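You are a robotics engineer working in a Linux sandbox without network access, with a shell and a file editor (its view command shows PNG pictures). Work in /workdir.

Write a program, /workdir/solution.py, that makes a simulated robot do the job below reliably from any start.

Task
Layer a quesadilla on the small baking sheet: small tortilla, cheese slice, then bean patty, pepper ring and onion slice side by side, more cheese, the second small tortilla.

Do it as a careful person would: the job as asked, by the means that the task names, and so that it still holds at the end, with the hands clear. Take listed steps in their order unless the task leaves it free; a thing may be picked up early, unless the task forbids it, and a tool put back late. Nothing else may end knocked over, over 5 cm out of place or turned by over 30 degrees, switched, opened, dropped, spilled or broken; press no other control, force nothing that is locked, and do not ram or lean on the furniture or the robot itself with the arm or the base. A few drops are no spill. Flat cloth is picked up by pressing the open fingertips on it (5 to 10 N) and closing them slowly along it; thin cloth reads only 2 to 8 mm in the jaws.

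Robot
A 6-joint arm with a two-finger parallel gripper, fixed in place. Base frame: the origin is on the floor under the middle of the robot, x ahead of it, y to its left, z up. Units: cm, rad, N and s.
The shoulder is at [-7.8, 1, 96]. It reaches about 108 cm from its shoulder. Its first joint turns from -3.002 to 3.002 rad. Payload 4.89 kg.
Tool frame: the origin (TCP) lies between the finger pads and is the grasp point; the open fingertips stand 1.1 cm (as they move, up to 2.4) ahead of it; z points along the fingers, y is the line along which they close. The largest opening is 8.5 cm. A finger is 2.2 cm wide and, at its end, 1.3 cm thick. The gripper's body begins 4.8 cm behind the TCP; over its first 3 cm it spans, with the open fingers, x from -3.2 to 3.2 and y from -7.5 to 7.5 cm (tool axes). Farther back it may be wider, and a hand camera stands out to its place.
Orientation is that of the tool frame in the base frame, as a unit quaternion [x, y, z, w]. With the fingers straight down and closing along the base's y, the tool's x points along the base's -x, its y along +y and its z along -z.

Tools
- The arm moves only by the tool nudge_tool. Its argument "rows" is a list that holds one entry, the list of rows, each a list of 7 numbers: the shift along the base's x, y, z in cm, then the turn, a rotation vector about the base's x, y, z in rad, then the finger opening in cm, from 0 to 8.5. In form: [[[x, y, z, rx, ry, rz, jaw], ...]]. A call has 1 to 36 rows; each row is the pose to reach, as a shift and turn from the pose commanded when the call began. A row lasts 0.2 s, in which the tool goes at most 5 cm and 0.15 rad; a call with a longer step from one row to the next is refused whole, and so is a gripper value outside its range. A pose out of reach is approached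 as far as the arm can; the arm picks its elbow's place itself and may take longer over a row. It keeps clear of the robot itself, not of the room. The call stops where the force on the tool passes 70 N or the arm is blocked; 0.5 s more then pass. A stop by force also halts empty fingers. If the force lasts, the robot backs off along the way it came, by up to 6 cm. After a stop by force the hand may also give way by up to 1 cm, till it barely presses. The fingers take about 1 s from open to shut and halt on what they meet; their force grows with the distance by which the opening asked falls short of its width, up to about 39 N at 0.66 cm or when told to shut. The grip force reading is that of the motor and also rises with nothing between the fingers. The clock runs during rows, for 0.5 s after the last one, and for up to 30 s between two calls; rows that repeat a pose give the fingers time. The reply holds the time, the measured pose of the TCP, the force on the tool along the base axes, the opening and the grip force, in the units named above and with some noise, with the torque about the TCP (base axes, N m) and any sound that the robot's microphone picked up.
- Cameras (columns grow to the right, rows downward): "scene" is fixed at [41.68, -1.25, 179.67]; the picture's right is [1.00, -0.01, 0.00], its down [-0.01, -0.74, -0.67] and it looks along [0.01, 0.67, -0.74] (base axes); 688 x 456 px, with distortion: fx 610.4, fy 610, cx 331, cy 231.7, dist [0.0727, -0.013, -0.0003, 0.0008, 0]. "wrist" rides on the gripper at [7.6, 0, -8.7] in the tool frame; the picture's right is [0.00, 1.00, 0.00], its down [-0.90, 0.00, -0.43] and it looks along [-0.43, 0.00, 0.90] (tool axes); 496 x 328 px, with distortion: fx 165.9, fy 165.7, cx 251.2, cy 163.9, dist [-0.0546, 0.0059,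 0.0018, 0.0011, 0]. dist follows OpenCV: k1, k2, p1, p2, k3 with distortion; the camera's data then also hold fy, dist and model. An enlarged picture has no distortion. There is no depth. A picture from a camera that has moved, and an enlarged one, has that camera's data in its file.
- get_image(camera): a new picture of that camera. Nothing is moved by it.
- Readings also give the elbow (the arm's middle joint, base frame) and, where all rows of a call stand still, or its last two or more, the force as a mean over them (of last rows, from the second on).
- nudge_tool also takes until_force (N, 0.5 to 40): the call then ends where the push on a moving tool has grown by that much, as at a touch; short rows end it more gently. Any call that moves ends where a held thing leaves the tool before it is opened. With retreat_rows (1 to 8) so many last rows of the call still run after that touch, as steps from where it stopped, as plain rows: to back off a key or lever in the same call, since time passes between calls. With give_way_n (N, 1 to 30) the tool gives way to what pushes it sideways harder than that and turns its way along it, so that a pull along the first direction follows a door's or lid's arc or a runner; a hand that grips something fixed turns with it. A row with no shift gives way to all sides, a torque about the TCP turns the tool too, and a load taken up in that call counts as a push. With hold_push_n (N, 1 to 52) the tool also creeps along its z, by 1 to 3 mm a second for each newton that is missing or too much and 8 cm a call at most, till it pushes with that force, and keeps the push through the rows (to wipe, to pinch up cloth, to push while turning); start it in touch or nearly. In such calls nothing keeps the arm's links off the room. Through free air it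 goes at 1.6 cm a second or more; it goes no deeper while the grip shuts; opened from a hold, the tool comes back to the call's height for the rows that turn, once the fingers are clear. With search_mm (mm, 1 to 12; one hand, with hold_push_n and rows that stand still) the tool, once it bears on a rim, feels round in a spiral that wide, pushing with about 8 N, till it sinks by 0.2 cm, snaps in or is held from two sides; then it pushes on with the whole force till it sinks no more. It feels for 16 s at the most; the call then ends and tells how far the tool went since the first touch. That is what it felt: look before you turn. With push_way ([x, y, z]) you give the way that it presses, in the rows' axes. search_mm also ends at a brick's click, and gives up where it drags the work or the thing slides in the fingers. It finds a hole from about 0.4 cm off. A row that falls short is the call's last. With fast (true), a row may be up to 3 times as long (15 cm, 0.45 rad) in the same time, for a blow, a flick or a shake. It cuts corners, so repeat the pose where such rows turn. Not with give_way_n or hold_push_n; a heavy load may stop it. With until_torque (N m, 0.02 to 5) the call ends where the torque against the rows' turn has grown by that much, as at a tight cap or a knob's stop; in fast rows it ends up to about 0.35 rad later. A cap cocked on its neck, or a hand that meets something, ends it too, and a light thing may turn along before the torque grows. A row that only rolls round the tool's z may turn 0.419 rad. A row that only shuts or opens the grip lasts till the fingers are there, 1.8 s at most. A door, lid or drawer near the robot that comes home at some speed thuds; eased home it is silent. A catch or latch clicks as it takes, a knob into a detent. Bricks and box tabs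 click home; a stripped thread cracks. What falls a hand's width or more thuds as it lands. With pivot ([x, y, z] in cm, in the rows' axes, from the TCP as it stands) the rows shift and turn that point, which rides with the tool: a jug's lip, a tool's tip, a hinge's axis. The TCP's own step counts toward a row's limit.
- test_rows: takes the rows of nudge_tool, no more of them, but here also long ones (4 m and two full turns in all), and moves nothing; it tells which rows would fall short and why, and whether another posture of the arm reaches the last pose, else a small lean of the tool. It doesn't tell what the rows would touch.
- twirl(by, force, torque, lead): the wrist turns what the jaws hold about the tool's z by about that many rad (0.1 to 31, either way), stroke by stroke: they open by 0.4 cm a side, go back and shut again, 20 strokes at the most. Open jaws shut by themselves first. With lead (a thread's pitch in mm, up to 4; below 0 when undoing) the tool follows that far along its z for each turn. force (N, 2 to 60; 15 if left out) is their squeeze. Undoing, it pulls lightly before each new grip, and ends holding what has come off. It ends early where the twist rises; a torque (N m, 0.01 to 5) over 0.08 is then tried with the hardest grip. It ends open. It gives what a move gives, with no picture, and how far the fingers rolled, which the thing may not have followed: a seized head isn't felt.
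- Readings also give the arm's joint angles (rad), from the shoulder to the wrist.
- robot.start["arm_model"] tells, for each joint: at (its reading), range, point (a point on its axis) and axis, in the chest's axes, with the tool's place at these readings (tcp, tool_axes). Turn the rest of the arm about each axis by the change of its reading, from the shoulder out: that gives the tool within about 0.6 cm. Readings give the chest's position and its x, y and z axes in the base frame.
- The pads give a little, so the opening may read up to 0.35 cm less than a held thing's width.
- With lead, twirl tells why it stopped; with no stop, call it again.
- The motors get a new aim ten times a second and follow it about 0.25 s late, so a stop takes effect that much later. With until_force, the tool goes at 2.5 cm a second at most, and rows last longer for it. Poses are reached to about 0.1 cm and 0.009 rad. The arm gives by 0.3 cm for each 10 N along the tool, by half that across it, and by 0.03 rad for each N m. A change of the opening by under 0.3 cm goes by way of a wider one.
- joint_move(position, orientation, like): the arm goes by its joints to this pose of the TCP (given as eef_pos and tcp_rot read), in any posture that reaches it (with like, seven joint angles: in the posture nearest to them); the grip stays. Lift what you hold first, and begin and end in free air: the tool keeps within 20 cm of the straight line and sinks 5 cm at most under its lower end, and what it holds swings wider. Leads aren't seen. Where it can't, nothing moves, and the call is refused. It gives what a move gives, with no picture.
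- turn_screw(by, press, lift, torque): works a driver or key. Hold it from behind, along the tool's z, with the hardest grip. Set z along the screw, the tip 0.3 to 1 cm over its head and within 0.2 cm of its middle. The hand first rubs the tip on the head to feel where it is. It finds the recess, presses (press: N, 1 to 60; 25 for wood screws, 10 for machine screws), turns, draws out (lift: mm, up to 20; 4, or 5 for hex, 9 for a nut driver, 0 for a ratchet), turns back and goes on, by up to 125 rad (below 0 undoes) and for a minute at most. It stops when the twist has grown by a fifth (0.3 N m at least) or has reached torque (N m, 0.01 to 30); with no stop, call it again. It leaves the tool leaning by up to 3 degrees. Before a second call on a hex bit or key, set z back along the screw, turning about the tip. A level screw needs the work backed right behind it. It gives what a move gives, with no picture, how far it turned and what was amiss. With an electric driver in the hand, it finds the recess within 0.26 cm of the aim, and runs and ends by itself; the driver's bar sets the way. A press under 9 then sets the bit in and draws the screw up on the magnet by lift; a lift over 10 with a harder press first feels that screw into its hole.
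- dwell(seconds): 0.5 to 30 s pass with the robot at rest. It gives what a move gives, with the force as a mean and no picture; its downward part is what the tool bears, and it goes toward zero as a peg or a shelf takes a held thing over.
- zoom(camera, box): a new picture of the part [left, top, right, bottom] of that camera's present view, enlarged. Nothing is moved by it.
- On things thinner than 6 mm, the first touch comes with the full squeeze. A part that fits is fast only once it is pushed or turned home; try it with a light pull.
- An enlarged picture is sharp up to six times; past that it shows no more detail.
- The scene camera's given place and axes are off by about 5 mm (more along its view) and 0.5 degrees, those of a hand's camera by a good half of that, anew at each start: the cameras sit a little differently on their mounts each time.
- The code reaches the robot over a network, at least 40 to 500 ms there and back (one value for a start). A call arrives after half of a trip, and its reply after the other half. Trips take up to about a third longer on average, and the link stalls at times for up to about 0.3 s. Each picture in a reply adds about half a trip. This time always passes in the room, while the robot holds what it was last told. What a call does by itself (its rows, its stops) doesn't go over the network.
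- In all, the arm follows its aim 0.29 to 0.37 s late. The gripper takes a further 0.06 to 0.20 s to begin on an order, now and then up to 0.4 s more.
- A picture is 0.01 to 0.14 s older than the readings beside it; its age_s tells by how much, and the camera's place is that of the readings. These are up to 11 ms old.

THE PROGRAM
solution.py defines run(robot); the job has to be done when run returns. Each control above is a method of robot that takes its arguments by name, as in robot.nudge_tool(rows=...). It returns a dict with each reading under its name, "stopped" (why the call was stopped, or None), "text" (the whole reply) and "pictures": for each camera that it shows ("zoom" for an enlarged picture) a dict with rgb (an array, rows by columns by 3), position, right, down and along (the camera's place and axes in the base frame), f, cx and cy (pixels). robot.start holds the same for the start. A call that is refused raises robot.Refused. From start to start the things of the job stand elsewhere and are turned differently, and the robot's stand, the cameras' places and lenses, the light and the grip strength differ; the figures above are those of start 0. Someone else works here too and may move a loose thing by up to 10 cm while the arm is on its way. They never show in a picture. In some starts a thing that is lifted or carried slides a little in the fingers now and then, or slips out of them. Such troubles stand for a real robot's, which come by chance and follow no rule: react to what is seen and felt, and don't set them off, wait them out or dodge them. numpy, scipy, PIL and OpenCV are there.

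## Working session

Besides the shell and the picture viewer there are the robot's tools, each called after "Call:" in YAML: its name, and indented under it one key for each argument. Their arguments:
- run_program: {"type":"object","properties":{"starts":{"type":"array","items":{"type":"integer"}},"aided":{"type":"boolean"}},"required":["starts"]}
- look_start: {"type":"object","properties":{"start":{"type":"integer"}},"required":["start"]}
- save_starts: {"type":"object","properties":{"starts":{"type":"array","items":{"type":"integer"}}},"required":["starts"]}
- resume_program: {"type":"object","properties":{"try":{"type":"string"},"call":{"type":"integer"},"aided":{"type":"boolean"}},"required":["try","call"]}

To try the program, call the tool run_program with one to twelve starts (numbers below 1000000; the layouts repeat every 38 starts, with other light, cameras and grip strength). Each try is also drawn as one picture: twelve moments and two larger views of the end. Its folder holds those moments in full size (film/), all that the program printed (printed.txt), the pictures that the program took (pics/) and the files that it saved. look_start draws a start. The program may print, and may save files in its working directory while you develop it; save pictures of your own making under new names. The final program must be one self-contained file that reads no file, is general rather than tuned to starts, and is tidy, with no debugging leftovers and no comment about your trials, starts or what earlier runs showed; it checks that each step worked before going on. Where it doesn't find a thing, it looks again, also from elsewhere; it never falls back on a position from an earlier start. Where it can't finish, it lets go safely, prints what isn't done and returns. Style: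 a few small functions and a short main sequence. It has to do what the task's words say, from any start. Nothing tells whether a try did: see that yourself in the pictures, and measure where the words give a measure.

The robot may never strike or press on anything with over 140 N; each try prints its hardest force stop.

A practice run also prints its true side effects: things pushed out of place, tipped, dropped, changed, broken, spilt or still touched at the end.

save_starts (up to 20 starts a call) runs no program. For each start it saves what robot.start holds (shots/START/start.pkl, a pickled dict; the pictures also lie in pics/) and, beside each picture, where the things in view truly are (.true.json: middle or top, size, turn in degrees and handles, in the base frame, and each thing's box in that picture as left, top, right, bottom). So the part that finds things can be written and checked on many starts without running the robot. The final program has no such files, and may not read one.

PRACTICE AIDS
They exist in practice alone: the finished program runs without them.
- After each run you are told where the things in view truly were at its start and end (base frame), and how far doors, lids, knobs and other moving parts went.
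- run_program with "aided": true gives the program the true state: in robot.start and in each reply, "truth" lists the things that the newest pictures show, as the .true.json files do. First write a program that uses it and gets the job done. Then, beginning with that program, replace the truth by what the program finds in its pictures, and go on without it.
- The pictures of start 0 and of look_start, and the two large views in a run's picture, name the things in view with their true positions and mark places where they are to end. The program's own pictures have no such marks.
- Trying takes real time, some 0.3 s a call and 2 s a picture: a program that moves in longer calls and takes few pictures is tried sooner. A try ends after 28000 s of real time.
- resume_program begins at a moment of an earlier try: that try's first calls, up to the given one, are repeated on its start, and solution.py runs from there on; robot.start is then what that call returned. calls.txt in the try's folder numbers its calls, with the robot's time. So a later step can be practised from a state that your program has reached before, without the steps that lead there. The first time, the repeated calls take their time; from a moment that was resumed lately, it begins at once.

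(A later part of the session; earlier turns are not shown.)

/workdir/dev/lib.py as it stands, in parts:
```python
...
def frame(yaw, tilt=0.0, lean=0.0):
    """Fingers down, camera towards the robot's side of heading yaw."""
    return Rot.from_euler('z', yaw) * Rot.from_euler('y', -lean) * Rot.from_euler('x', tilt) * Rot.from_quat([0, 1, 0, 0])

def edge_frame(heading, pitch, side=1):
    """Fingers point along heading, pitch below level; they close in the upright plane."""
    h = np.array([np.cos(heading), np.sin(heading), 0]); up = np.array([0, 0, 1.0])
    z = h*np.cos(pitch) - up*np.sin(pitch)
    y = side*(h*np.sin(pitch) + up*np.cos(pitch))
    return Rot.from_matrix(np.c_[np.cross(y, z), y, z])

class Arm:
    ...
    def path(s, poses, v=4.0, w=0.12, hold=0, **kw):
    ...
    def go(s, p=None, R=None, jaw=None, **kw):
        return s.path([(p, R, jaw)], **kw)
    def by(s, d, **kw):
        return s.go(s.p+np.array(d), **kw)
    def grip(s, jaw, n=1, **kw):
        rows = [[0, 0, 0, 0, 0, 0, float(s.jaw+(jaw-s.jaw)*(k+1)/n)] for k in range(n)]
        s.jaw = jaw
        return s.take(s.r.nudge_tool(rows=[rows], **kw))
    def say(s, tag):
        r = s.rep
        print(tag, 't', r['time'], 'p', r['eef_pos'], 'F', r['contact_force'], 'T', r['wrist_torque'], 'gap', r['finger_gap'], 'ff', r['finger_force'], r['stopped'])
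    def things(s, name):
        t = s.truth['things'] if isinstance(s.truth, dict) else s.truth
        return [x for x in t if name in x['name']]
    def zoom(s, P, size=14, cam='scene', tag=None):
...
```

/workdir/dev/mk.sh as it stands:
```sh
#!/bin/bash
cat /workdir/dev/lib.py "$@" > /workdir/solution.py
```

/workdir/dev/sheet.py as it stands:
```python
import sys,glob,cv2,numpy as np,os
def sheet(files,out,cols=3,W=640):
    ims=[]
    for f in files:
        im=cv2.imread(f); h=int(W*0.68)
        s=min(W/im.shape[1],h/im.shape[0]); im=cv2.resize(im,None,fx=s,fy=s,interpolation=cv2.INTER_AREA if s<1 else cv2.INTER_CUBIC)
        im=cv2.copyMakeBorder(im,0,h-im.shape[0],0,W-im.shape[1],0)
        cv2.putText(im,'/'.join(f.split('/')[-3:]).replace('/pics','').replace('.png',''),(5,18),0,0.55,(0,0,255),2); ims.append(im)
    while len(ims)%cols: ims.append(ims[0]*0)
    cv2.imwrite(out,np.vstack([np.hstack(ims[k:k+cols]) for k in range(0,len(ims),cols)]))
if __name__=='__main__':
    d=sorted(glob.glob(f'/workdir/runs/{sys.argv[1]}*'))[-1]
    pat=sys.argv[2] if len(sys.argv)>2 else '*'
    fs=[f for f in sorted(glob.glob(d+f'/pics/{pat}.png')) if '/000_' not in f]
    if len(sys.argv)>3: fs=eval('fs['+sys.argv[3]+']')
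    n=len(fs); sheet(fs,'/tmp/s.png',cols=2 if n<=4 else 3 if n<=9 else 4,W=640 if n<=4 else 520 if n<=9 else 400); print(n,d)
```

View /tmp/s.png

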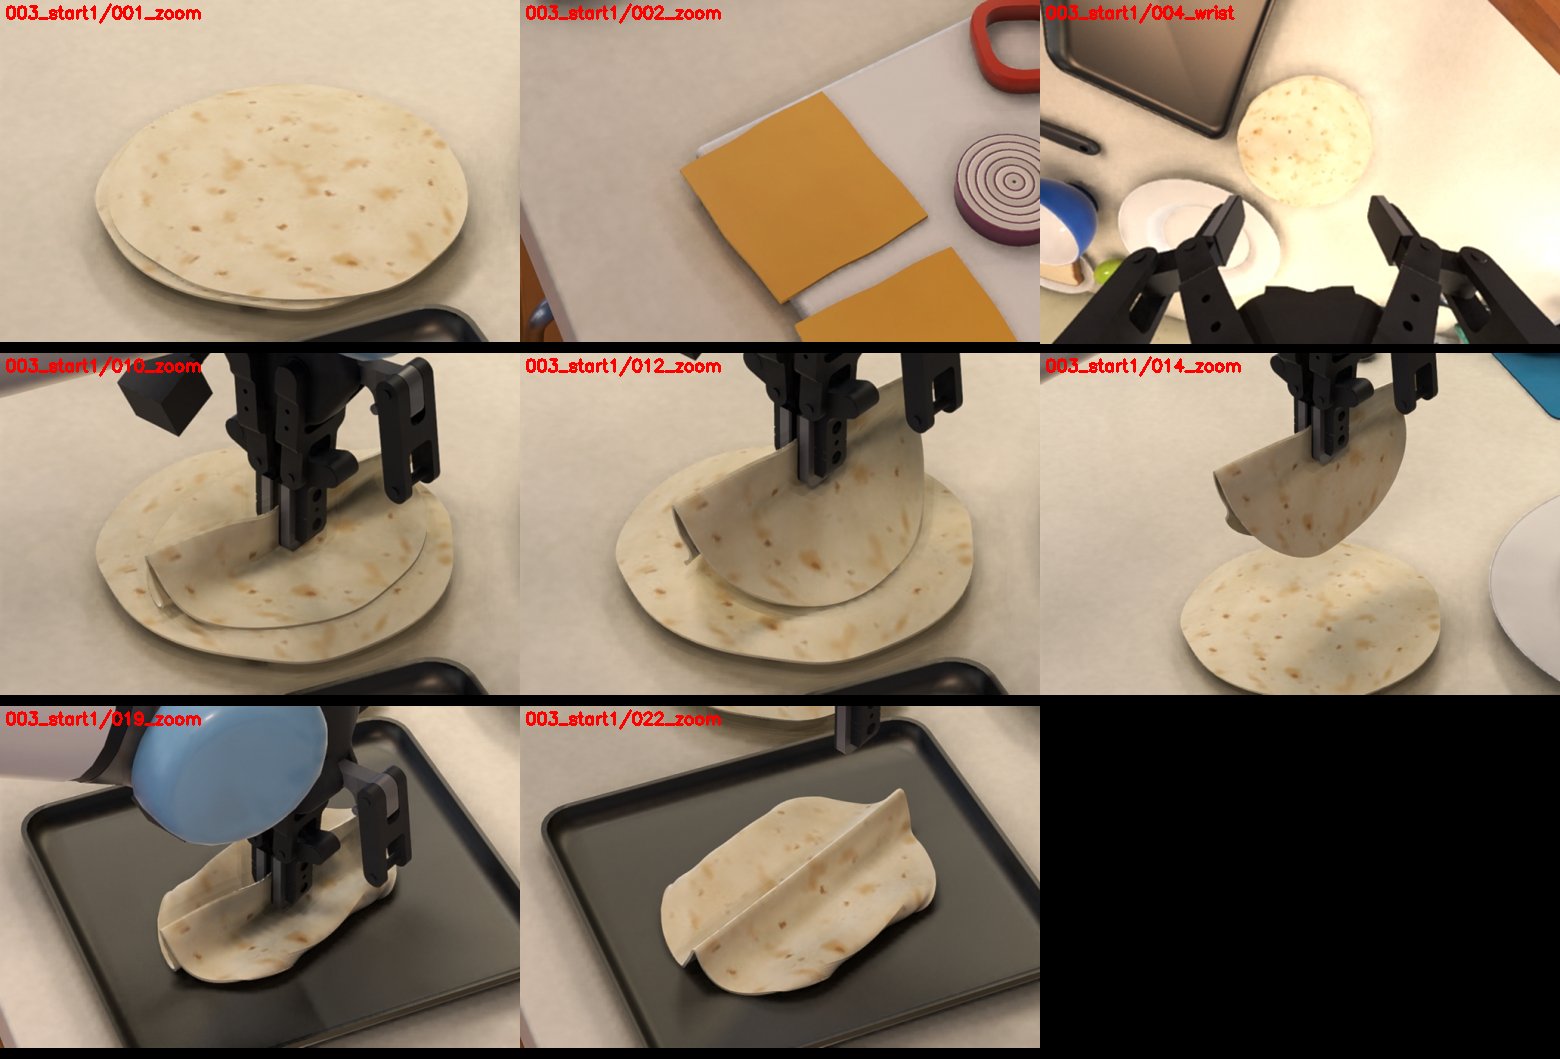

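```bash
cd /workdir; cat >> dev/lib.py <<'E'

def tr(a, name):
    for t in a.things(name): print('   ', t['name'], t['centre'], t.get('corners', ''), t.get('top_z', ''))
def unit(h): return np.array([np.cos(h), np.sin(h), 0.0])
Z = np.array([0, 0, 1.0])
def at(p, z): return np.array([p[0], p[1], z], float)
E
cat > dev/e2.py <<'E'

def run(robot):
    a = Arm(robot)
    c = np.array(a.things('tortilla')[-1]['centre']); S = np.array(a.things('sheet')[0]['centre'])
    ch = np.array(a.things('cheese')[0]['centre'])
    h = np.radians(45); u = unit(h)
    R = edge_frame(h, np.pi/2, 1)
    print(R.as_matrix())
    g = c-u*5.0
    a.go(at(g, 104), R, 3.0); a.go(at(g, 97))
    a.by([0, 0, -3], v=0.3, until_force=3); a.say('touch')
    a.grip(0, n=12, hold_push_n=6); a.say('pinch')
    a.zoom(c, 12)
    a.path([(a.p+u*1+Z*4, None, None), (at(c, 110), None, None)], v=1.5); a.say('lift')
    a.zoom(c+[0,0,8], 16); tr(a, 'tort')
    robot.get_image(camera='wrist')
    a.go(at(S+u*8, 110), v=2); a.say('over')
    a.path([(at(S+u*7.5, 107.5), None, None), (at(S+u*1, 101), None, None)], v=1)
    a.zoom(S+Z*4, 16); tr(a, 'tort')
    a.go(at(S-u*5, 96), v=1)
    a.zoom(S+Z*2, 14); robot.get_image(camera='wrist')
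    a.by([0, 0, -3], v=0.3, until_force=3); a.say('down')
    a.zoom(S, 14)
    a.grip(3.5, n=12, hold_push_n=3); a.say('spread'); a.by([0, 0, 12]); a.say('up')
    a.zoom(S, 14); tr(a, 'tort')
    R = frame(np.radians(52))
    a.go(at(ch, 104), R, 3.0); a.go(at(ch, 96.5))
    a.by([0, 0, -3], v=0.3, until_force=3); a.say('touch')
    a.grip(0, n=12, hold_push_n=6); a.say('pinch')
    a.zoom(ch, 10)
    a.by([0,0,8], v=1.5)
    a.zoom(ch+Z*4, 10); tr(a, 'cheese')
    a.go(at(S, a.p[2]), v=2); a.go(at(S, 99))
    a.by([0, 0, -6], v=0.4, until_force=3); a.say('down')
    a.zoom(S, 10)
    a.grip(3.5, n=12, hold_push_n=3); a.say('spread'); a.by([0, 0, 12]); a.say('up')
    a.zoom(S, 12); tr(a, 'cheese'); tr(a, 'tort')
E
dev/mk.sh dev/e2.py
```

```text
(no output)
```

Call:
run_program:
  starts: [2]
  aided: true

```text
start 2: the program ran to its end; ended at 59 s after 33 calls; force stops 0; side effects: none; picture: runs/004_start2/film.png
truly, at the start (base frame, cm): small tortilla middle [29.3, 66.7, 93.3]; small tortilla middle [29.8, 67.0, 93.5]; cheese slice middle [55.8, 37.5, 93.0]; cheese slice middle [59.6, 28.7, 93.0]; red pepper ring middle [67.8, 44.4, 93.5], turned -46.0 degrees; onion slice middle [65.2, 36.4, 93.5], turned -66.0 degrees; black bean patty middle [72.8, 32.8, 93.5], turned -66.0 degrees; small baking sheet middle [46.8, 53.6, 92.3], turned -45.0 degrees; chopping board middle [64.1, 35.9, 92.2], turned -66.0 degrees
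truly, at the end (base frame, cm): small tortilla middle [29.2, 66.7, 93.3]; small tortilla middle [48.6, 52.3, 92.2]; cheese slice middle [55.7, 37.6, 93.0]; cheese slice middle [59.6, 28.7, 93.0]; red pepper ring middle [67.8, 44.4, 93.5], turned -46.0 degrees; onion slice middle [65.2, 36.4, 93.5], turned -66.0 degrees; black bean patty middle [72.9, 32.8, 93.5], turned -66.0 degrees; small baking sheet middle [46.8, 53.6, 92.3], turned -45.0 degrees; chopping board middle [64.1, 35.9, 92.2], turned -66.0 degrees; turner middle [75.8, 54.6, 92.5], turned -45.0 degrees; cereal bowl middle [75.7, 72.1, 94.9], turned -45.0 degrees; serving plate middle [57.8, 86.1, 92.7], turned -45.0 degrees
truly, parts that move: narrow cupboard drawer slides from 0 (shut) to 475 (open) mm: 0 at the start, 0 to 0 on the way, 0 at the end
3] T [-0.01, 0.01, 0.0] gap 0.34 ff 25.3 None
    small tortilla [29.2, 66.7, 93.3] [[36.7, 70.4, 93.3], [25.2, 73.8, 93.2], [21.3, 64.2, 93.0], [32.4, 58.9, 93.1]] 93.4
    small tortilla [49.4, 54.1, 95.2] [[55.5, 52.3, 92.0], [47.5, 60.8, 92.0], [42.7, 58.2, 97.6], [53.9, 47.3, 96.0]] 100.5
down t 24.4 p [43.31, 50.14, 94.67] F [-0.7, 0.3, 2.7] T [0.01, 0.0, -0.01] gap 0.34 ff 25.3 stopped in row 7: the force on the tool changed by as much as was asked; the commanded pose now lies on the row's line, as far along as the tool got
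spread t 27.7 p [43.31, 50.13, 94.39] F [-0.9, -0.7, 1.4] T [0.03, 0.01, -0.03] gap 3.51 ff 0.1 None
up t 29.0 p [43.38, 50.11, 106.25] F [0.2, 0.2, -0.7] T [0.01, -0.01, 0.01] gap 3.51 ff 0.1 None
    small tortilla [29.2, 66.7, 93.3] [[36.7, 70.4, 93.3], [25.2, 73.8, 93.2], [21.3, 64.2, 93.0], [32.4, 58.9, 93.1]] 93.4
    small tortilla [47.8, 52.9, 92.1] [[55.8, 53.9, 92.0], [46.6, 61.0, 92.0], [39.7, 51.6, 92.0], [50.2, 44.9, 92.2]] 93.3
touch t 36.4 p [55.84, 37.51, 95.47] F [-0.3, 0.2, 0.9] T [-0.01, -0.02, -0.01] gap 3.05 ff 0.1 stopped in row 6: the force on the tool changed by as much as was asked; the commanded pose now lies on the row's line, as far along as the tool got
pinch t 45.1 p [55.86, 37.5, 95.5] F [-0.4, 0.2, 5.9] T [-0.01, -0.02, -0.02] gap 0.13 ff 0.0 None
    cheese slice [55.7, 37.6, 93.0] [[57.6, 43.0, 93.0], [50.3, 39.4, 93.0], [53.9, 32.2, 93.0], [61.1, 35.7, 93.0]] 93.0
    cheese slice [59.6, 28.7, 93.0] [[61.9, 34.0, 93.0], [54.4, 31.0, 93.0], [57.4, 23.5, 93.0], [64.9, 26.4, 93.0]] 93.0
down t 54.5 p [46.92, 53.62, 94.47] F [0.3, 0.2, 2.2] T [-0.06, -0.01, -0.02] gap 0.0 ff 27.5 stopped in row 14: the force on the tool changed by as much as was asked; the commanded pose now lies on the row's line, as far along as the tool got
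spread t 58.0 p [46.96, 53.59, 94.38] F [-0.9, 0.9, 2.1] T [0.01, 0.0, 0.02] gap 3.52 ff 0.2 None
up t 59.3 p [46.99, 53.63, 106.23] F [0.4, 0.1, -0.5] T [0.0, 0.0, -0.01] gap 3.56 ff 0.1 None
    cheese slice [55.7, 37.6, 93.0] [[57.6, 43.0, 93.0], [50.3, 39.4, 93.0], [53.9, 32.2, 93.0], [61.1, 35.7, 93.0]] 93.0
    cheese slice [59.6, 28.7, 93.0] [[61.9, 34.0, 93.0], [54.4, 31.0, 93.0], [57.4, 23.5, 93.0], [64.9, 26.4, 93.0]] 93.0
    small tortilla [29.2, 66.7, 93.3] [[36.7, 70.4, 93.3], [25.2, 73.8, 93.2], [21.3, 64.2, 93.0], [32.4, 58.9, 93.1]] 93.4
    small tortilla [48.6, 52.3, 92.2] [[56.6, 52.8, 92.0], [48.0, 60.6, 92.0], [40.3, 52.5, 92.0], [49.8, 44.3, 92.7]] 93.3
```

```bash
cd /workdir; d=$(ls -d runs/* | tail -1); cat $d/printed.txt | cut -c1-220; python3 dev/sheet.py $(basename $d)
```

```text
[[-7.07106781e-01  7.07106781e-01  4.32978028e-17]
 [ 7.07106781e-01  7.07106781e-01  4.32978028e-17]
 [-3.08148791e-33  6.12323400e-17 -1.00000000e+00]]
touch t 6.4 p [26.44, 63.43, 95.99] F [0.4, -0.2, 0.6] T [0.02, -0.01, 0.0] gap 3.04 ff 0.0 stopped in row 7: the force on the tool changed by as much as was asked; the commanded pose now lies on the row's line, as far a
pinch t 9.9 p [26.43, 63.46, 96.07] F [0.3, 1.4, 7.4] T [0.0, -0.01, 0.06] gap 0.34 ff 25.5 None
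lift t 13.0 p [29.89, 67.01, 109.69] F [0.4, 1.0, 0.4] T [0.02, -0.01, 0.02] gap 0.34 ff 24.8 None
    small tortilla [29.2, 66.7, 93.3] [[36.7, 70.4, 93.3], [25.2, 73.8, 93.2], [21.3, 64.2, 93.0], [32.4, 58.9, 93.1]] 93.4
    small tortilla [31.0, 66.2, 103.0] [[38.1, 62.5, 102.8], [24.9, 71.8, 103.5], [25.1, 70.3, 106.8], [37.5, 62.0, 106.3]] 109.0
over t 16.4 p [52.33, 59.3, 110.04] F [0.8, 0.7, 0.3] T [-0.01, 0.01, 0.0] gap 0.34 ff 25.3 None
    small tortilla [29.2, 66.7, 93.3] [[36.7, 70.4, 93.3], [25.2, 73.8, 93.2], [21.3, 64.2, 93.0], [32.4, 58.9, 93.1]] 93.4
    small tortilla [49.4, 54.1, 95.2] [[55.5, 52.3, 92.0], [47.5, 60.8, 92.0], [42.7, 58.2, 97.6], [53.9, 47.3, 96.0]] 100.5
down t 24.4 p [43.31, 50.14, 94.67] F [-0.7, 0.3, 2.7] T [0.01, 0.0, -0.01] gap 0.34 ff 25.3 stopped in row 7: the force on the tool changed by as much as was asked; the commanded pose now lies on the row's line, as far 
spread t 27.7 p [43.31, 50.13, 94.39] F [-0.9, -0.7, 1.4] T [0.03, 0.01, -0.03] gap 3.51 ff 0.1 None
up t 29.0 p [43.38, 50.11, 106.25] F [0.2, 0.2, -0.7] T [0.01, -0.01, 0.01] gap 3.51 ff 0.1 None
    small tortilla [29.2, 66.7, 93.3] [[36.7, 70.4, 93.3], [25.2, 73.8, 93.2], [21.3, 64.2, 93.0], [32.4, 58.9, 93.1]] 93.4
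    small tortilla [47.8, 52.9, 92.1] [[55.8, 53.9, 92.0], [46.6, 61.0, 92.0], [39.7, 51.6, 92.0], [50.2, 44.9, 92.2]] 93.3
touch t 36.4 p [55.84, 37.51, 95.47] F [-0.3, 0.2, 0.9] T [-0.01, -0.02, -0.01] gap 3.05 ff 0.1 stopped in row 6: the force on the tool changed by as much as was asked; the commanded pose now lies on the row's line, as f
pinch t 45.1 p [55.86, 37.5, 95.5] F [-0.4, 0.2, 5.9] T [-0.01, -0.02, -0.02] gap 0.13 ff 0.0 None
    cheese slice [55.7, 37.6, 93.0] [[57.6, 43.0, 93.0], [50.3, 39.4, 93.0], [53.9, 32.2, 93.0], [61.1, 35.7, 93.0]] 93.0
    cheese slice [59.6, 28.7, 93.0] [[61.9, 34.0, 93.0], [54.4, 31.0, 93.0], [57.4, 23.5, 93.0], [64.9, 26.4, 93.0]] 93.0
down t 54.5 p [46.92, 53.62, 94.47] F [0.3, 0.2, 2.2] T [-0.06, -0.01, -0.02] gap 0.0 ff 27.5 stopped in row 14: the force on the tool changed by as much as was asked; the commanded pose now lies on the row's line, as fa
spread t 58.0 p [46.96, 53.59, 94.38] F [-0.9, 0.9, 2.1] T [0.01, 0.0, 0.02] gap 3.52 ff 0.2 None
up t 59.3 p [46.99, 53.63, 106.23] F [0.4, 0.1, -0.5] T [0.0, 0.0, -0.01] gap 3.56 ff 0.1 None
    cheese slice [55.7, 37.6, 93.0] [[57.6, 43.0, 93.0], [50.3, 39.4, 93.0], [53.9, 32.2, 93.0], [61.1, 35.7, 93.0]] 93.0
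    cheese slice [59.6, 28.7, 93.0] [[61.9, 34.0, 93.0], [54.4, 31.0, 93.0], [57.4, 23.5, 93.0], [64.9, 26.4, 93.0]] 93.0
    small tortilla [29.2, 66.7, 93.3] [[36.7, 70.4, 93.3], [25.2, 73.8, 93.2], [21.3, 64.2, 93.0], [32.4, 58.9, 93.1]] 93.4
    small tortilla [48.6, 52.3, 92.2] [[56.6, 52.8, 92.0], [48.0, 60.6, 92.0], [40.3, 52.5, 92.0], [49.8, 44.3, 92.7]] 93.3
12 /workdir/runs/004_start2
```

View /tmp/s.png

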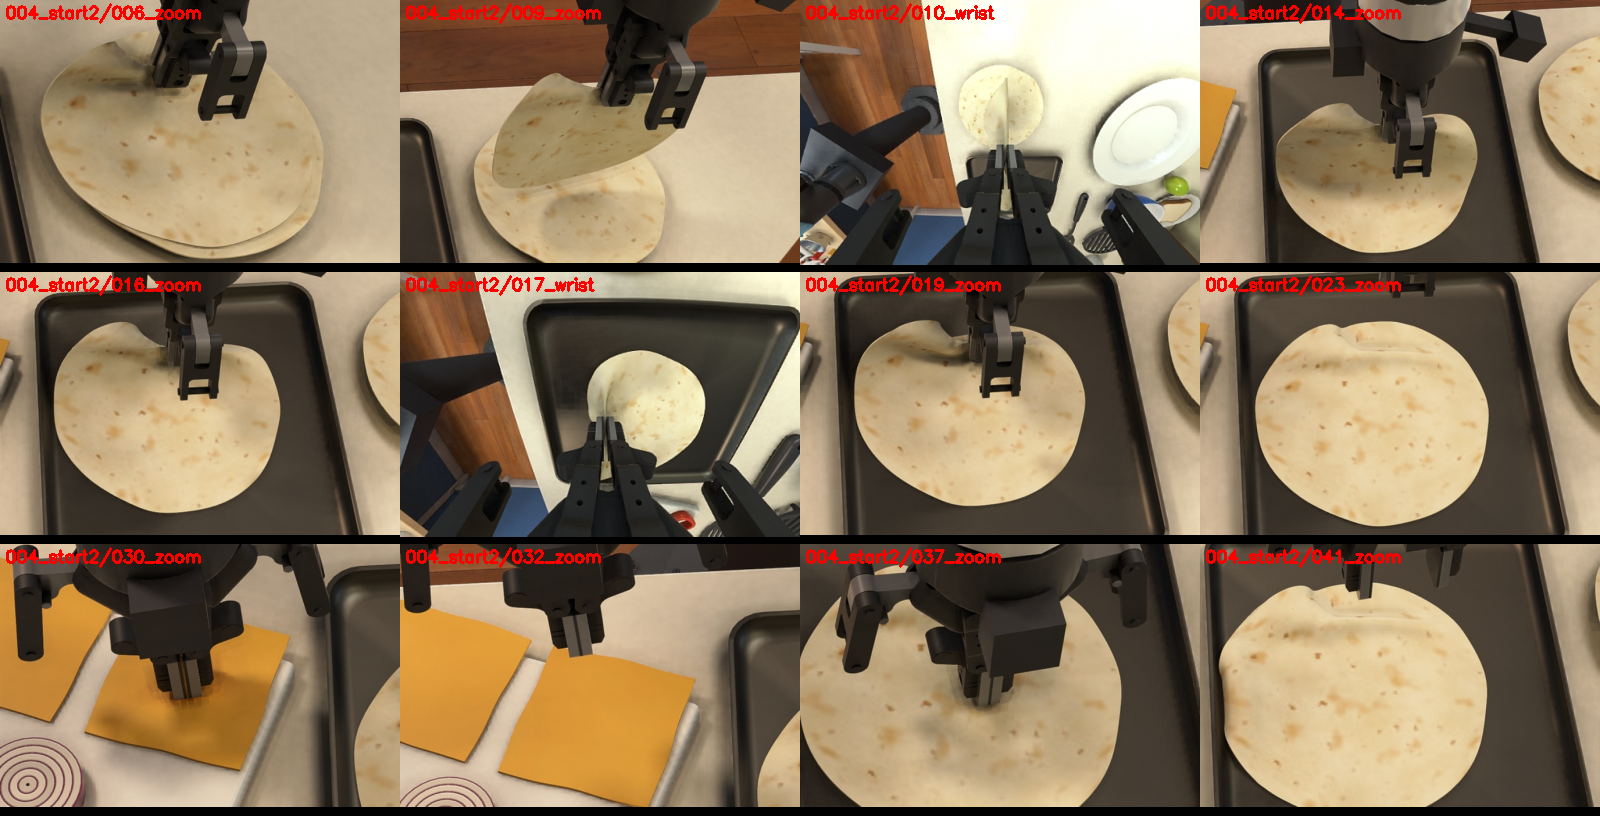

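```bash
cd /workdir; cat >> dev/lib.py <<'E'
TIP = 2.4
def tcp_for(E, R): return np.array(E) - TIP*R.as_matrix()[:, 2]
def tip_of(a): return a.p + TIP*a.R.as_matrix()[:, 2]
E
cat > dev/e3.py <<'E'

def wz(a, box=(150, 80, 350, 230)):
    a.r.zoom(camera='wrist', box=list(box))
def edge_grip(a, edge, h, depth, zlow, zend, pitch=np.radians(45), g=2.2):
    u = unit(h); R = edge_frame(h, pitch, 1); y = R.as_matrix()[:, 1]
    L = at(edge+u*depth, zlow)
    P = tcp_for(L+y*g/2, R)
    a.go(P-u*2.5+Z*8, R, g); a.go(P-u*2.5, v=1.5, until_force=5); a.say('low')
    a.go(P, v=0.5, until_force=4); a.say('in'); wz(a)
    a.go(tcp_for(at(edge+u*(depth+0.1), zend), R), jaw=0.6, v=0.15); a.grip(0); a.say('shut'); wz(a)
def run(robot):
    a = Arm(robot); robot.start['pictures'] = {'scene': robot.get_image(camera='scene')['pictures']['scene']}
    S = np.array([46.8, 53.6, 92.3]); ch = np.array([55.8, 37.5, 93.0]); h = np.radians(24); u = unit(h)
    edge_grip(a, ch-u*4, h, 0.85, 92.55, 93.2)
    a.by(Z*3+u*0.5, v=1); wz(a); a.by(Z*7, v=1.5); a.say('lift'); wz(a, (100, 20, 400, 230)); a.zoom(ch+Z*4, 10); tr(a, 'cheese')
    R = a.R
    a.go(tcp_for(at(S+u*2, 102), R), v=2)
    a.go(tcp_for(at(S-u*0, 97), R), v=1); wz(a); tr(a, 'cheese')
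    a.go(tcp_for(at(S-u*3.2, 93.3), R), v=0.7, until_force=4); a.say('laid'); wz(a)
    a.grip(1.5, n=4); a.by(-u*2.5+Z*0.5, v=0.5); a.by(Z*8); a.zoom(S, 12); tr(a, 'cheese')
    c = np.array([29.2, 66.7, 93.3]); h = np.radians(45); u = unit(h)
    edge_grip(a, c-u*8.2, h, 1.3, 92.55, 93.4)
    a.by(Z*4+u*1, v=1); wz(a); a.by(Z*12+u*6, v=1.5); a.say('lift'); wz(a, (100, 20, 400, 230)); a.zoom(c+Z*6, 14); tr(a, 'tort')
    R = a.R
    a.go(tcp_for(at(S+u*7, 110), R), v=2); tr(a, 'tort')
    a.go(tcp_for(at(S+u*0, 101), R), v=1); a.zoom(S, 14); tr(a, 'tort')
    a.go(tcp_for(at(S-u*7, 93.6), R), v=0.7, until_force=4); a.say('laid'); wz(a)
    a.grip(1.5, n=4); a.by(-u*1.5+Z*1.5, v=0.5); a.by(Z*8-u*2); a.zoom(S, 12); tr(a, 'tort')
E
dev/mk.sh dev/e3.py
```

```text
(no output)
```

Call:
resume_program:
  try: "004_start2"
  call: 33
  aided: true

```text
start 2: the program ran to its end; ended at 121 s after 43 calls; force stops 0; side effects: none; picture: runs/005_start2/film.png
truly, at the start (base frame, cm): small tortilla middle [29.3, 66.7, 93.3]; small tortilla middle [29.8, 67.0, 93.5]; cheese slice middle [55.8, 37.5, 93.0]; cheese slice middle [59.6, 28.7, 93.0]; red pepper ring middle [67.8, 44.4, 93.5], turned -46.0 degrees; onion slice middle [65.2, 36.4, 93.5], turned -66.0 degrees; black bean patty middle [72.8, 32.8, 93.5], turned -66.0 degrees; small baking sheet middle [46.8, 53.6, 92.3], turned -45.0 degrees; chopping board middle [64.1, 35.9, 92.2], turned -66.0 degrees
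truly, at the end (base frame, cm): small tortilla middle [45.7, 52.1, 92.4]; small tortilla middle [47.0, 51.9, 92.0]; cheese slice middle [59.6, 28.7, 93.0]; red pepper ring middle [67.8, 44.4, 93.5], turned -46.0 degrees; onion slice middle [65.2, 36.4, 93.5], turned -66.0 degrees; black bean patty middle [72.8, 32.8, 93.5], turned -66.0 degrees; small baking sheet middle [46.8, 53.6, 92.3], turned -45.0 degrees; round board middle [29.5, 66.8, 92.4], turned -68.0 degrees; chopping board middle [64.1, 35.9, 92.2], turned -66.0 degrees; turner middle [75.8, 54.6, 92.5], turned -45.0 degrees
truly, parts that move: narrow cupboard drawer slides from 0 (shut) to 475 (open) mm: 0 at the start, 0 to 0 on the way, 0 at the end; left wide cupboard door turns from 0 (shut) to 108 (open) degrees: 0 at the start, 0 to 0 on the way, 0 at the end
] F [0.0, -0.4, 0.4] T [0.01, 0.0, -0.02] gap 0.16 ff 32.2 None
lift t 75.3 p [51.72, 35.84, 105.04] F [-1.6, -0.9, -0.9] T [-0.05, 0.0, -0.06] gap 0.08 ff 27.1 None
    cheese slice [53.6, 36.7, 100.3] [[52.2, 40.6, 99.4], [51.4, 40.1, 104.3], [54.5, 32.7, 104.1], [55.8, 33.2, 99.4]] 104.3
    cheese slice [59.6, 28.7, 93.0] [[61.9, 34.0, 93.0], [54.4, 31.0, 93.0], [57.4, 23.5, 93.0], [64.9, 26.4, 93.0]] 93.0
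    cheese slice [48.6, 54.3, 95.2] [[48.6, 58.8, 93.9], [44.3, 56.8, 97.4], [47.6, 49.6, 97.7], [51.6, 51.1, 93.9]] 97.9
    cheese slice [59.6, 28.7, 93.0] [[61.9, 34.0, 93.0], [54.4, 31.0, 93.0], [57.4, 23.5, 93.0], [64.9, 26.4, 93.0]] 93.0
laid t 83.2 p [42.36, 51.62, 94.9] F [0.7, 0.4, 0.8] T [0.01, -0.02, 0.0] gap 0.23 ff 38.7 None
    cheese slice [45.6, 53.1, 92.3] [[47.7, 58.4, 92.2], [40.3, 55.1, 92.2], [43.7, 47.9, 93.1], [51.0, 51.1, 92.2]] 93.1
    cheese slice [59.6, 28.7, 93.0] [[61.9, 34.0, 93.0], [54.4, 31.0, 93.0], [57.4, 23.5, 93.0], [64.9, 26.4, 93.0]] 93.0
low t 94.6 p [21.8, 59.4, 94.99] F [-0.4, 0.5, -0.4] T [0.0, -0.02, -0.01] gap 2.23 ff 0.2 None
in t 96.5 p [23.72, 61.21, 94.85] F [-0.5, -0.2, 0.4] T [-0.01, 0.01, -0.01] gap 2.23 ff 0.1 None
shut t 99.9 p [23.25, 60.63, 95.19] F [-0.3, -0.1, 0.7] T [-0.01, 0.0, -0.01] gap 0.23 ff 33.9 None
lift t 104.5 p [28.06, 65.53, 111.15] F [-0.2, -0.1, -0.6] T [-0.03, 0.01, 0.0] gap 0.23 ff 34.2 None
    small tortilla [29.3, 66.5, 102.9] [[34.7, 60.6, 105.3], [23.1, 71.6, 103.0], [23.1, 71.6, 103.0], [34.5, 60.1, 102.2]] 110.6
    small tortilla [47.0, 51.9, 92.1] [[54.9, 53.1, 92.1], [46.4, 60.2, 92.0], [38.8, 50.6, 92.1], [49.5, 44.0, 92.2]] 93.0
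    small tortilla [52.1, 58.6, 103.5] [[58.3, 53.0, 103.4], [45.8, 63.8, 103.6], [45.8, 63.8, 103.6], [58.3, 53.0, 103.4]] 111.1
    small tortilla [47.0, 51.9, 92.1] [[54.9, 53.1, 92.1], [46.4, 60.2, 92.0], [38.8, 50.6, 92.1], [49.5, 44.0, 92.2]] 93.0
    small tortilla [47.6, 54.0, 95.5] [[53.9, 51.6, 92.2], [45.4, 60.2, 92.1], [40.4, 58.2, 95.2], [52.6, 47.2, 95.3]] 102.2
    small tortilla [47.0, 51.9, 92.1] [[54.9, 53.1, 92.1], [46.4, 60.2, 92.0], [38.8, 50.6, 92.1], [49.5, 44.0, 92.2]] 93.0
laid t 115.9 p [40.61, 47.58, 95.37] F [-0.2, -0.7, -0.3] T [0.02, -0.02, 0.0] gap 0.23 ff 34.2 None
    small tortilla [45.7, 52.1, 92.4] [[53.4, 54.5, 92.2], [44.9, 60.3, 92.1], [37.4, 50.6, 92.3], [48.2, 44.0, 92.4]] 93.4
    small tortilla [47.0, 51.9, 92.0] [[47.3, 60.2, 92.0], [38.6, 52.2, 92.0], [46.6, 43.8, 92.0], [55.0, 50.8, 92.1]] 92.7
```

```bash
cd /workdir; d=$(ls -d runs/* | tail -1); cat $d/printed.txt | cut -c1-140 | head -12; python3 dev/sheet.py $(basename $d)
```

```text
low t 66.3 p [49.78, 34.88, 95.02] F [0.0, -0.3, 0.2] T [0.0, 0.0, 0.01] gap 2.17 ff 0.0 None
in t 68.1 p [52.11, 35.84, 95.0] F [-0.2, -0.4, 0.2] T [0.01, 0.04, -0.01] gap 2.17 ff 0.0 None
shut t 71.8 p [51.42, 35.52, 94.9] F [0.0, -0.4, 0.4] T [0.01, 0.0, -0.02] gap 0.16 ff 32.2 None
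lift t 75.3 p [51.72, 35.84, 105.04] F [-1.6, -0.9, -0.9] T [-0.05, 0.0, -0.06] gap 0.08 ff 27.1 None
    cheese slice [53.6, 36.7, 100.3] [[52.2, 40.6, 99.4], [51.4, 40.1, 104.3], [54.5, 32.7, 104.1], [55.8, 33.2, 99.4]] 104.3
    cheese slice [59.6, 28.7, 93.0] [[61.9, 34.0, 93.0], [54.4, 31.0, 93.0], [57.4, 23.5, 93.0], [64.9, 26.4, 93.0]] 93.0
    cheese slice [48.6, 54.3, 95.2] [[48.6, 58.8, 93.9], [44.3, 56.8, 97.4], [47.6, 49.6, 97.7], [51.6, 51.1, 93.9]] 97.9
    cheese slice [59.6, 28.7, 93.0] [[61.9, 34.0, 93.0], [54.4, 31.0, 93.0], [57.4, 23.5, 93.0], [64.9, 26.4, 93.0]] 93.0
laid t 83.2 p [42.36, 51.62, 94.9] F [0.7, 0.4, 0.8] T [0.01, -0.02, 0.0] gap 0.23 ff 38.7 None
    cheese slice [45.6, 53.1, 92.3] [[47.7, 58.4, 92.2], [40.3, 55.1, 92.2], [43.7, 47.9, 93.1], [51.0, 51.1, 92.2]] 93.1
    cheese slice [59.6, 28.7, 93.0] [[61.9, 34.0, 93.0], [54.4, 31.0, 93.0], [57.4, 23.5, 93.0], [64.9, 26.4, 93.0]] 93.0
low t 94.6 p [21.8, 59.4, 94.99] F [-0.4, 0.5, -0.4] T [0.0, -0.02, -0.01] gap 2.23 ff 0.2 None
18 /workdir/runs/005_start2
```

View /tmp/s.png

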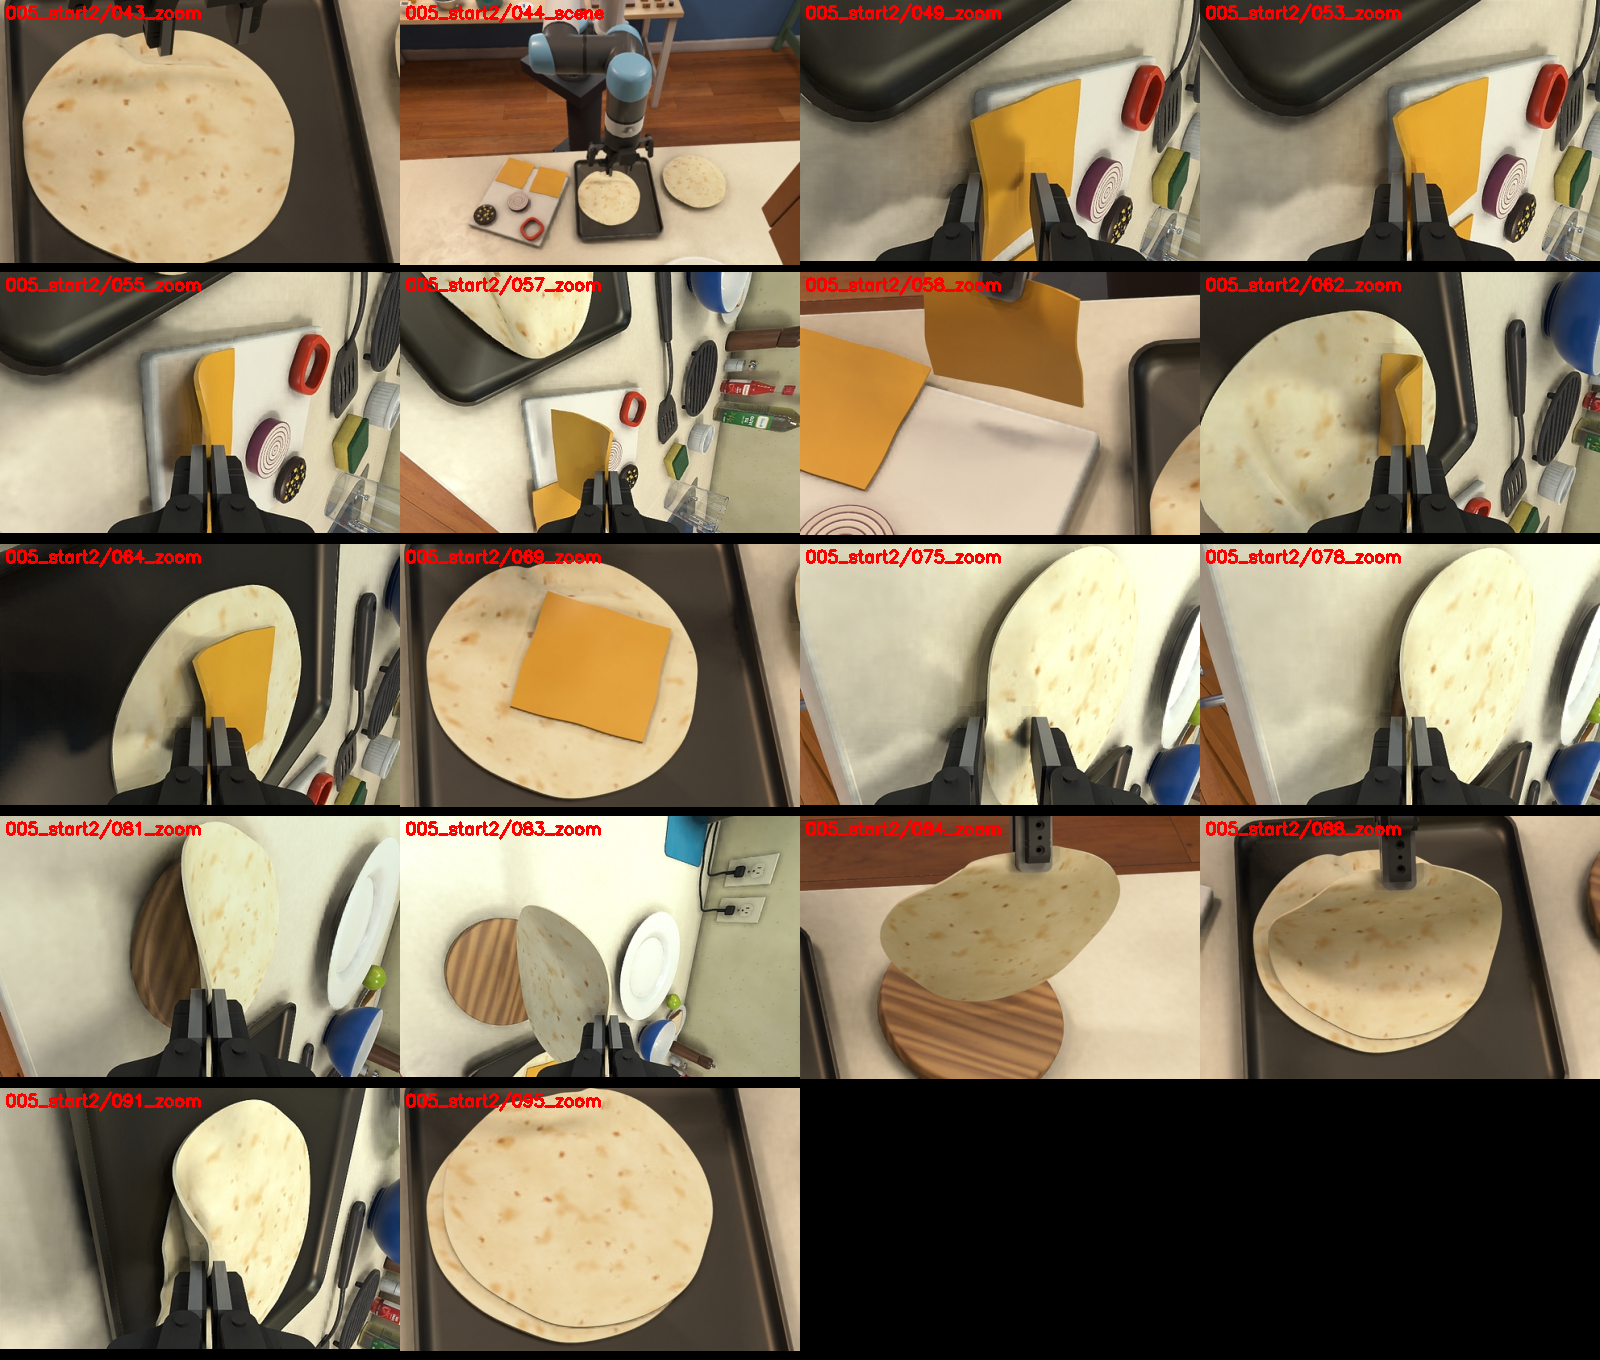

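```bash
cd /workdir; cat > dev/e4.py <<'E'

import pickle
CAM = np.array([7.6, 0, -8.7]); TOP = 91.5
def tipoff(g): return 2.43-5.7*(1-np.sqrt(1-((g/2-0.59)/5.7)**2))
def reach_ok(p, R, margin=1.5):
    z = R.as_matrix()[:, 2]; W = np.array(p)-24.2*z-[6, 0, 96]
    rho = np.hypot(*W[:2]); az = np.arctan2(W[1], W[0])-np.arcsin(13.3/rho)
    n = unit(az+np.pi/2); ax = np.cross(z, n); ax /= np.linalg.norm(ax)
    if ax@unit(az) < 0: ax = -ax
    return np.linalg.norm(W-13.3*n-10*ax) < 81.7-margin
def leaned(p, yaw, lean):
    az = np.arctan2(p[1], p[0]-6)
    return Rot.from_rotvec(-lean*unit(az+np.pi/2))*frame(yaw)
def snap(a, tag, P=None, r=12):
    if P is None: rep = a.r.get_image(camera='wrist')
    else:
        M = a.R.as_matrix(); q = (np.array([np.array(P)+unit(t)*r for t in np.arange(0, 6.28, .4)])-a.p)@M-CAM
        d = np.maximum(q@[-0.43, 0, 0.903], 1); u = 251+166*q[:, 1]/d; v = 164+166*(q@[-0.903, 0, -0.43])/d
        rep = a.r.zoom(camera='wrist', box=[int(max(0, u.min())), int(max(0, v.min())), int(min(496, u.max())), int(min(328, v.max()))])
    a.truth = rep['truth']; a.n += 1
    pickle.dump(dict(tag=tag, pic=list(rep['pictures'].values())[0], truth=rep['truth'], p=a.p, q=a.R.as_quat(), gap=a.rep['finger_gap'], P=P, r=r), open(f'd{a.n:02d}_{tag}.pkl', 'wb'))
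    for t in rep['truth']:
        k = t['name']
        if 'size' in t:
            if k in a.seen and np.linalg.norm(np.array(a.seen[k])-t['centre']) > 0.5: print('  moved', tag, k, a.seen[k], t['centre'], t['tilt'])
            a.seen[k] = t['centre']
def look(a, tag, P, yaw, dist=26, r=12, jaw=None):
    for lean in np.arange(0, 0.7, 0.05):
        R = leaned(P, yaw, lean); p = np.array(P)-R.apply(dist*np.array([-0.12, 0, 0.993])+CAM)
        if reach_ok(p, R): break
    a.go(p, R, jaw); snap(a, tag, P, r)
def near(a, name, P): return min(a.things(name), key=lambda t: np.linalg.norm(np.array(t['centre'])-P))
def cen(t): return np.array(t['centre'])
def edge_grip(a, tag, edge, h, depth, top, pitch=np.radians(45), g=2.2):
    u = unit(h); R = edge_frame(h, pitch, 1); y = R.as_matrix()[:, 1]
    P = tcp_for(at(edge+u*depth, TOP+1.0)+y*g/2, R)
    a.go(P-u*2.5+Z*6, R, g); a.go(P-u*2.5+Z*0.6, v=2); snap(a, tag+'pre', edge+u*4, 10)
    a.by(-Z*1.2, v=0.2, until_force=2.5); a.say('counter'); print('  counter at', a.p[2]-P[2]+TOP+0.08)
    P[2] = a.p[2]+0.12
    a.path([(at(a.p, P[2]), None, None), (P, None, None)], v=0.5, until_force=4); a.say('in')
    a.go(tcp_for(at(edge+u*(depth+0.1), top+0.2), R), jaw=0.6, v=0.15); a.grip(0); a.say('shut')
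def lay(a, tag, far, h, length, z0, zend, ahead, hang):
    u = unit(h); R = edge_frame(h, a.pitch, 1)
    a.go(tcp_for(at(far-u*ahead+u*0.7, z0+hang+1.2), R), R, v=2); snap(a, tag+'over', at(far-u*length/2, z0), 15); tr(a, tag[:4]); a.say('over')
    a.path([(tcp_for(at(far-u*ahead, z0+hang-0.5), R), None, None), (tcp_for(at(far-u*length, zend), R), None, None)], v=0.8); a.say('laid')
def run(robot):
    a = Arm(robot); a.seen = {}
    pos = {k: cen(a.things(k)[-1]) for k in ['tortilla', 'sheet', 'patty', 'ring', 'onion']}
    chs = [cen(t) for t in a.things('cheese')]
    print(robot.test_rows(rows=[[[80, 0, 0, 0, 0, 0, 8]]]))
    H = np.radians(45); u = unit(H); side = H-np.pi/2
    look(a, 'sheet', pos['sheet'], side, 36, 17); S = cen(a.things('sheet')[0])
    look(a, 'stack', pos['tortilla'], side, 26, 11); c = cen(max(a.things('tortilla'), key=lambda t: t['centre'][2]))
    hp = np.arctan2(c[1], c[0]-6); up = unit(hp)
    g = c-up*5.0; R = edge_frame(hp, np.pi/2)
    a.go(at(g, 98.5), R, 3.0); snap(a, 'stackpre', c, 10)
    a.by([0, 0, -3.5], v=0.3, until_force=3); a.say('touch')
    a.grip(0, n=12, hold_push_n=6); a.say('pinch')
    a.pitch = np.radians(75); R = edge_frame(hp, a.pitch)
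    a.path([(a.p+Z*3, None, None), (tcp_for(at(c, 108), R), R, None)], v=1.5); a.say('lift')
    a.pitch = np.radians(90)
    lay(a, 'tort1', S+u*8.2, H, 13.2, 92, 93.6, 0.5, 13.5)
    a.by([0, 0, -3], v=0.3, until_force=3); a.say('down')
    a.go(a.p-u*2.2, jaw=3.6, v=0.2, hold_push_n=4); a.say('spread'); a.by(Z*4)
    look(a, 'laid1', at(S, 92), side, 34, 16, 8.5); tr(a, 'tort'); T = cen(near(a, 'tortilla', S)); print('  off', T-S)
    def cheese(i, T, z0, zend):
        look(a, f'cheese{i}', chs[i], side, 24, 11); t = near(a, 'cheese', chs[i]); c = cen(t); k = np.array(t['corners'])
        mids = (k+np.roll(k, 1, 0))/2; e = mids[np.argmin(mids@u)]; h = np.arctan2(*(c-e)[1::-1])
        edge_grip(a, f'cheese{i}', e, h, 1.0, 93.0)
        a.path([(a.p+Z*3+unit(h)*0.5, None, None), (a.p+Z*9+unit(h)*2, None, None)], v=1.5); a.say('lift'); snap(a, f'cheese{i}held')
        a.pitch = np.radians(45)
        lay(a, f'cheese{i}', T+u*4, H, 7.1, z0, zend, 2.3, 6.3)
        a.grip(1.5, n=4); a.by(-u*2+Z*0.8, v=0.5); a.by(Z*5)
        look(a, f'laidcheese{i}', at(T, z0), side, 28, 14, 8.5); C = cen(near(a, 'cheese', T)); tr(a, 'cheese'); print('  off', C-T)
        return C
    C = cheese(0, T, 92.1, 93.3)
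    v = unit(H+np.pi/2)
    for k, spot, yaw in [('patty', u*2.3+v*2.95, H), ('ring', u*2.3-v*3.0, side), ('onion', -u*2.8, H)]:
        P = pos[k]; az = np.arctan2(P[1], P[0]-6)
        look(a, k, P, az, 22, 11, 7.2); t = a.things(k)[0]; P = cen(t)
        for lean in np.arange(0, 0.7, 0.04):
            R = leaned(P, az, lean)
            if reach_ok(P+Z*6, R): break
        E = at(P, t['foot_top_z'][0]+0.2+1.1*np.sin(lean)); zt = R.as_matrix()[:, 2]
        a.go(E-zt*2.03+Z*4.5, R); snap(a, k+'pre', P, 8); P2 = cen(a.things(k)[0]); E[:2] = P2[:2]
        a.go(E-zt*2.03+Z*4.5); a.go(E-zt*2.03, v=1, until_force=5); a.say('down')
        a.grip(t['size'][1]-0.4); a.say('grip'); a.by(Z*5, v=1.5); a.say('lift'); snap(a, k+'held', P+Z*5, 8)
        R = Rot.from_euler('z', yaw-az)*R; zt = R.as_matrix()[:, 2]
        a.go(at(C+spot, 98)-zt*2.03, R, v=3); snap(a, k+'over', at(C, 92.3), 14)
        a.go(at(C+spot, 93.2)-zt*2.03, v=2); a.by(-Z*1.5, v=0.25, until_force=2); a.say('set')
        a.grip(t['size'][1]+0.9); a.by(Z*5, v=1.5)
        look(a, 'laid'+k, at(C, 93), yaw, 26, 13); print('  off', cen(a.things(k)[0])-C-spot, a.things(k)[0]['foot_top_z'])
    cheese(1, C, 93.5, 94.7)
    look(a, 'tort2', pos['tortilla'], side, 26, 11); c = cen(near(a, 'tortilla', pos['tortilla']))
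    edge_grip(a, 'tort2', c-u*8.2, H, 1.5, 93.3)
    a.path([(a.p+Z*4+u*1, None, None), (a.p+Z*17+u*6, None, None)], v=1.5); a.say('lift')
    lay(a, 'tort2', T+u*8.2, H, 14.7, 92.2, 94.4, 1.8, 14.5)
    a.grip(1.5, n=4); a.by(-u*2+Z*1.2, v=0.5); a.by(Z*5)
    look(a, 'end', at(T, 93), side, 32, 16, 8.5); tr(a, 'tort'); tr(a, 'cheese')
    a.zoom(T, 13)
E
dev/mk.sh dev/e4.py
```

```text
(no output)
```

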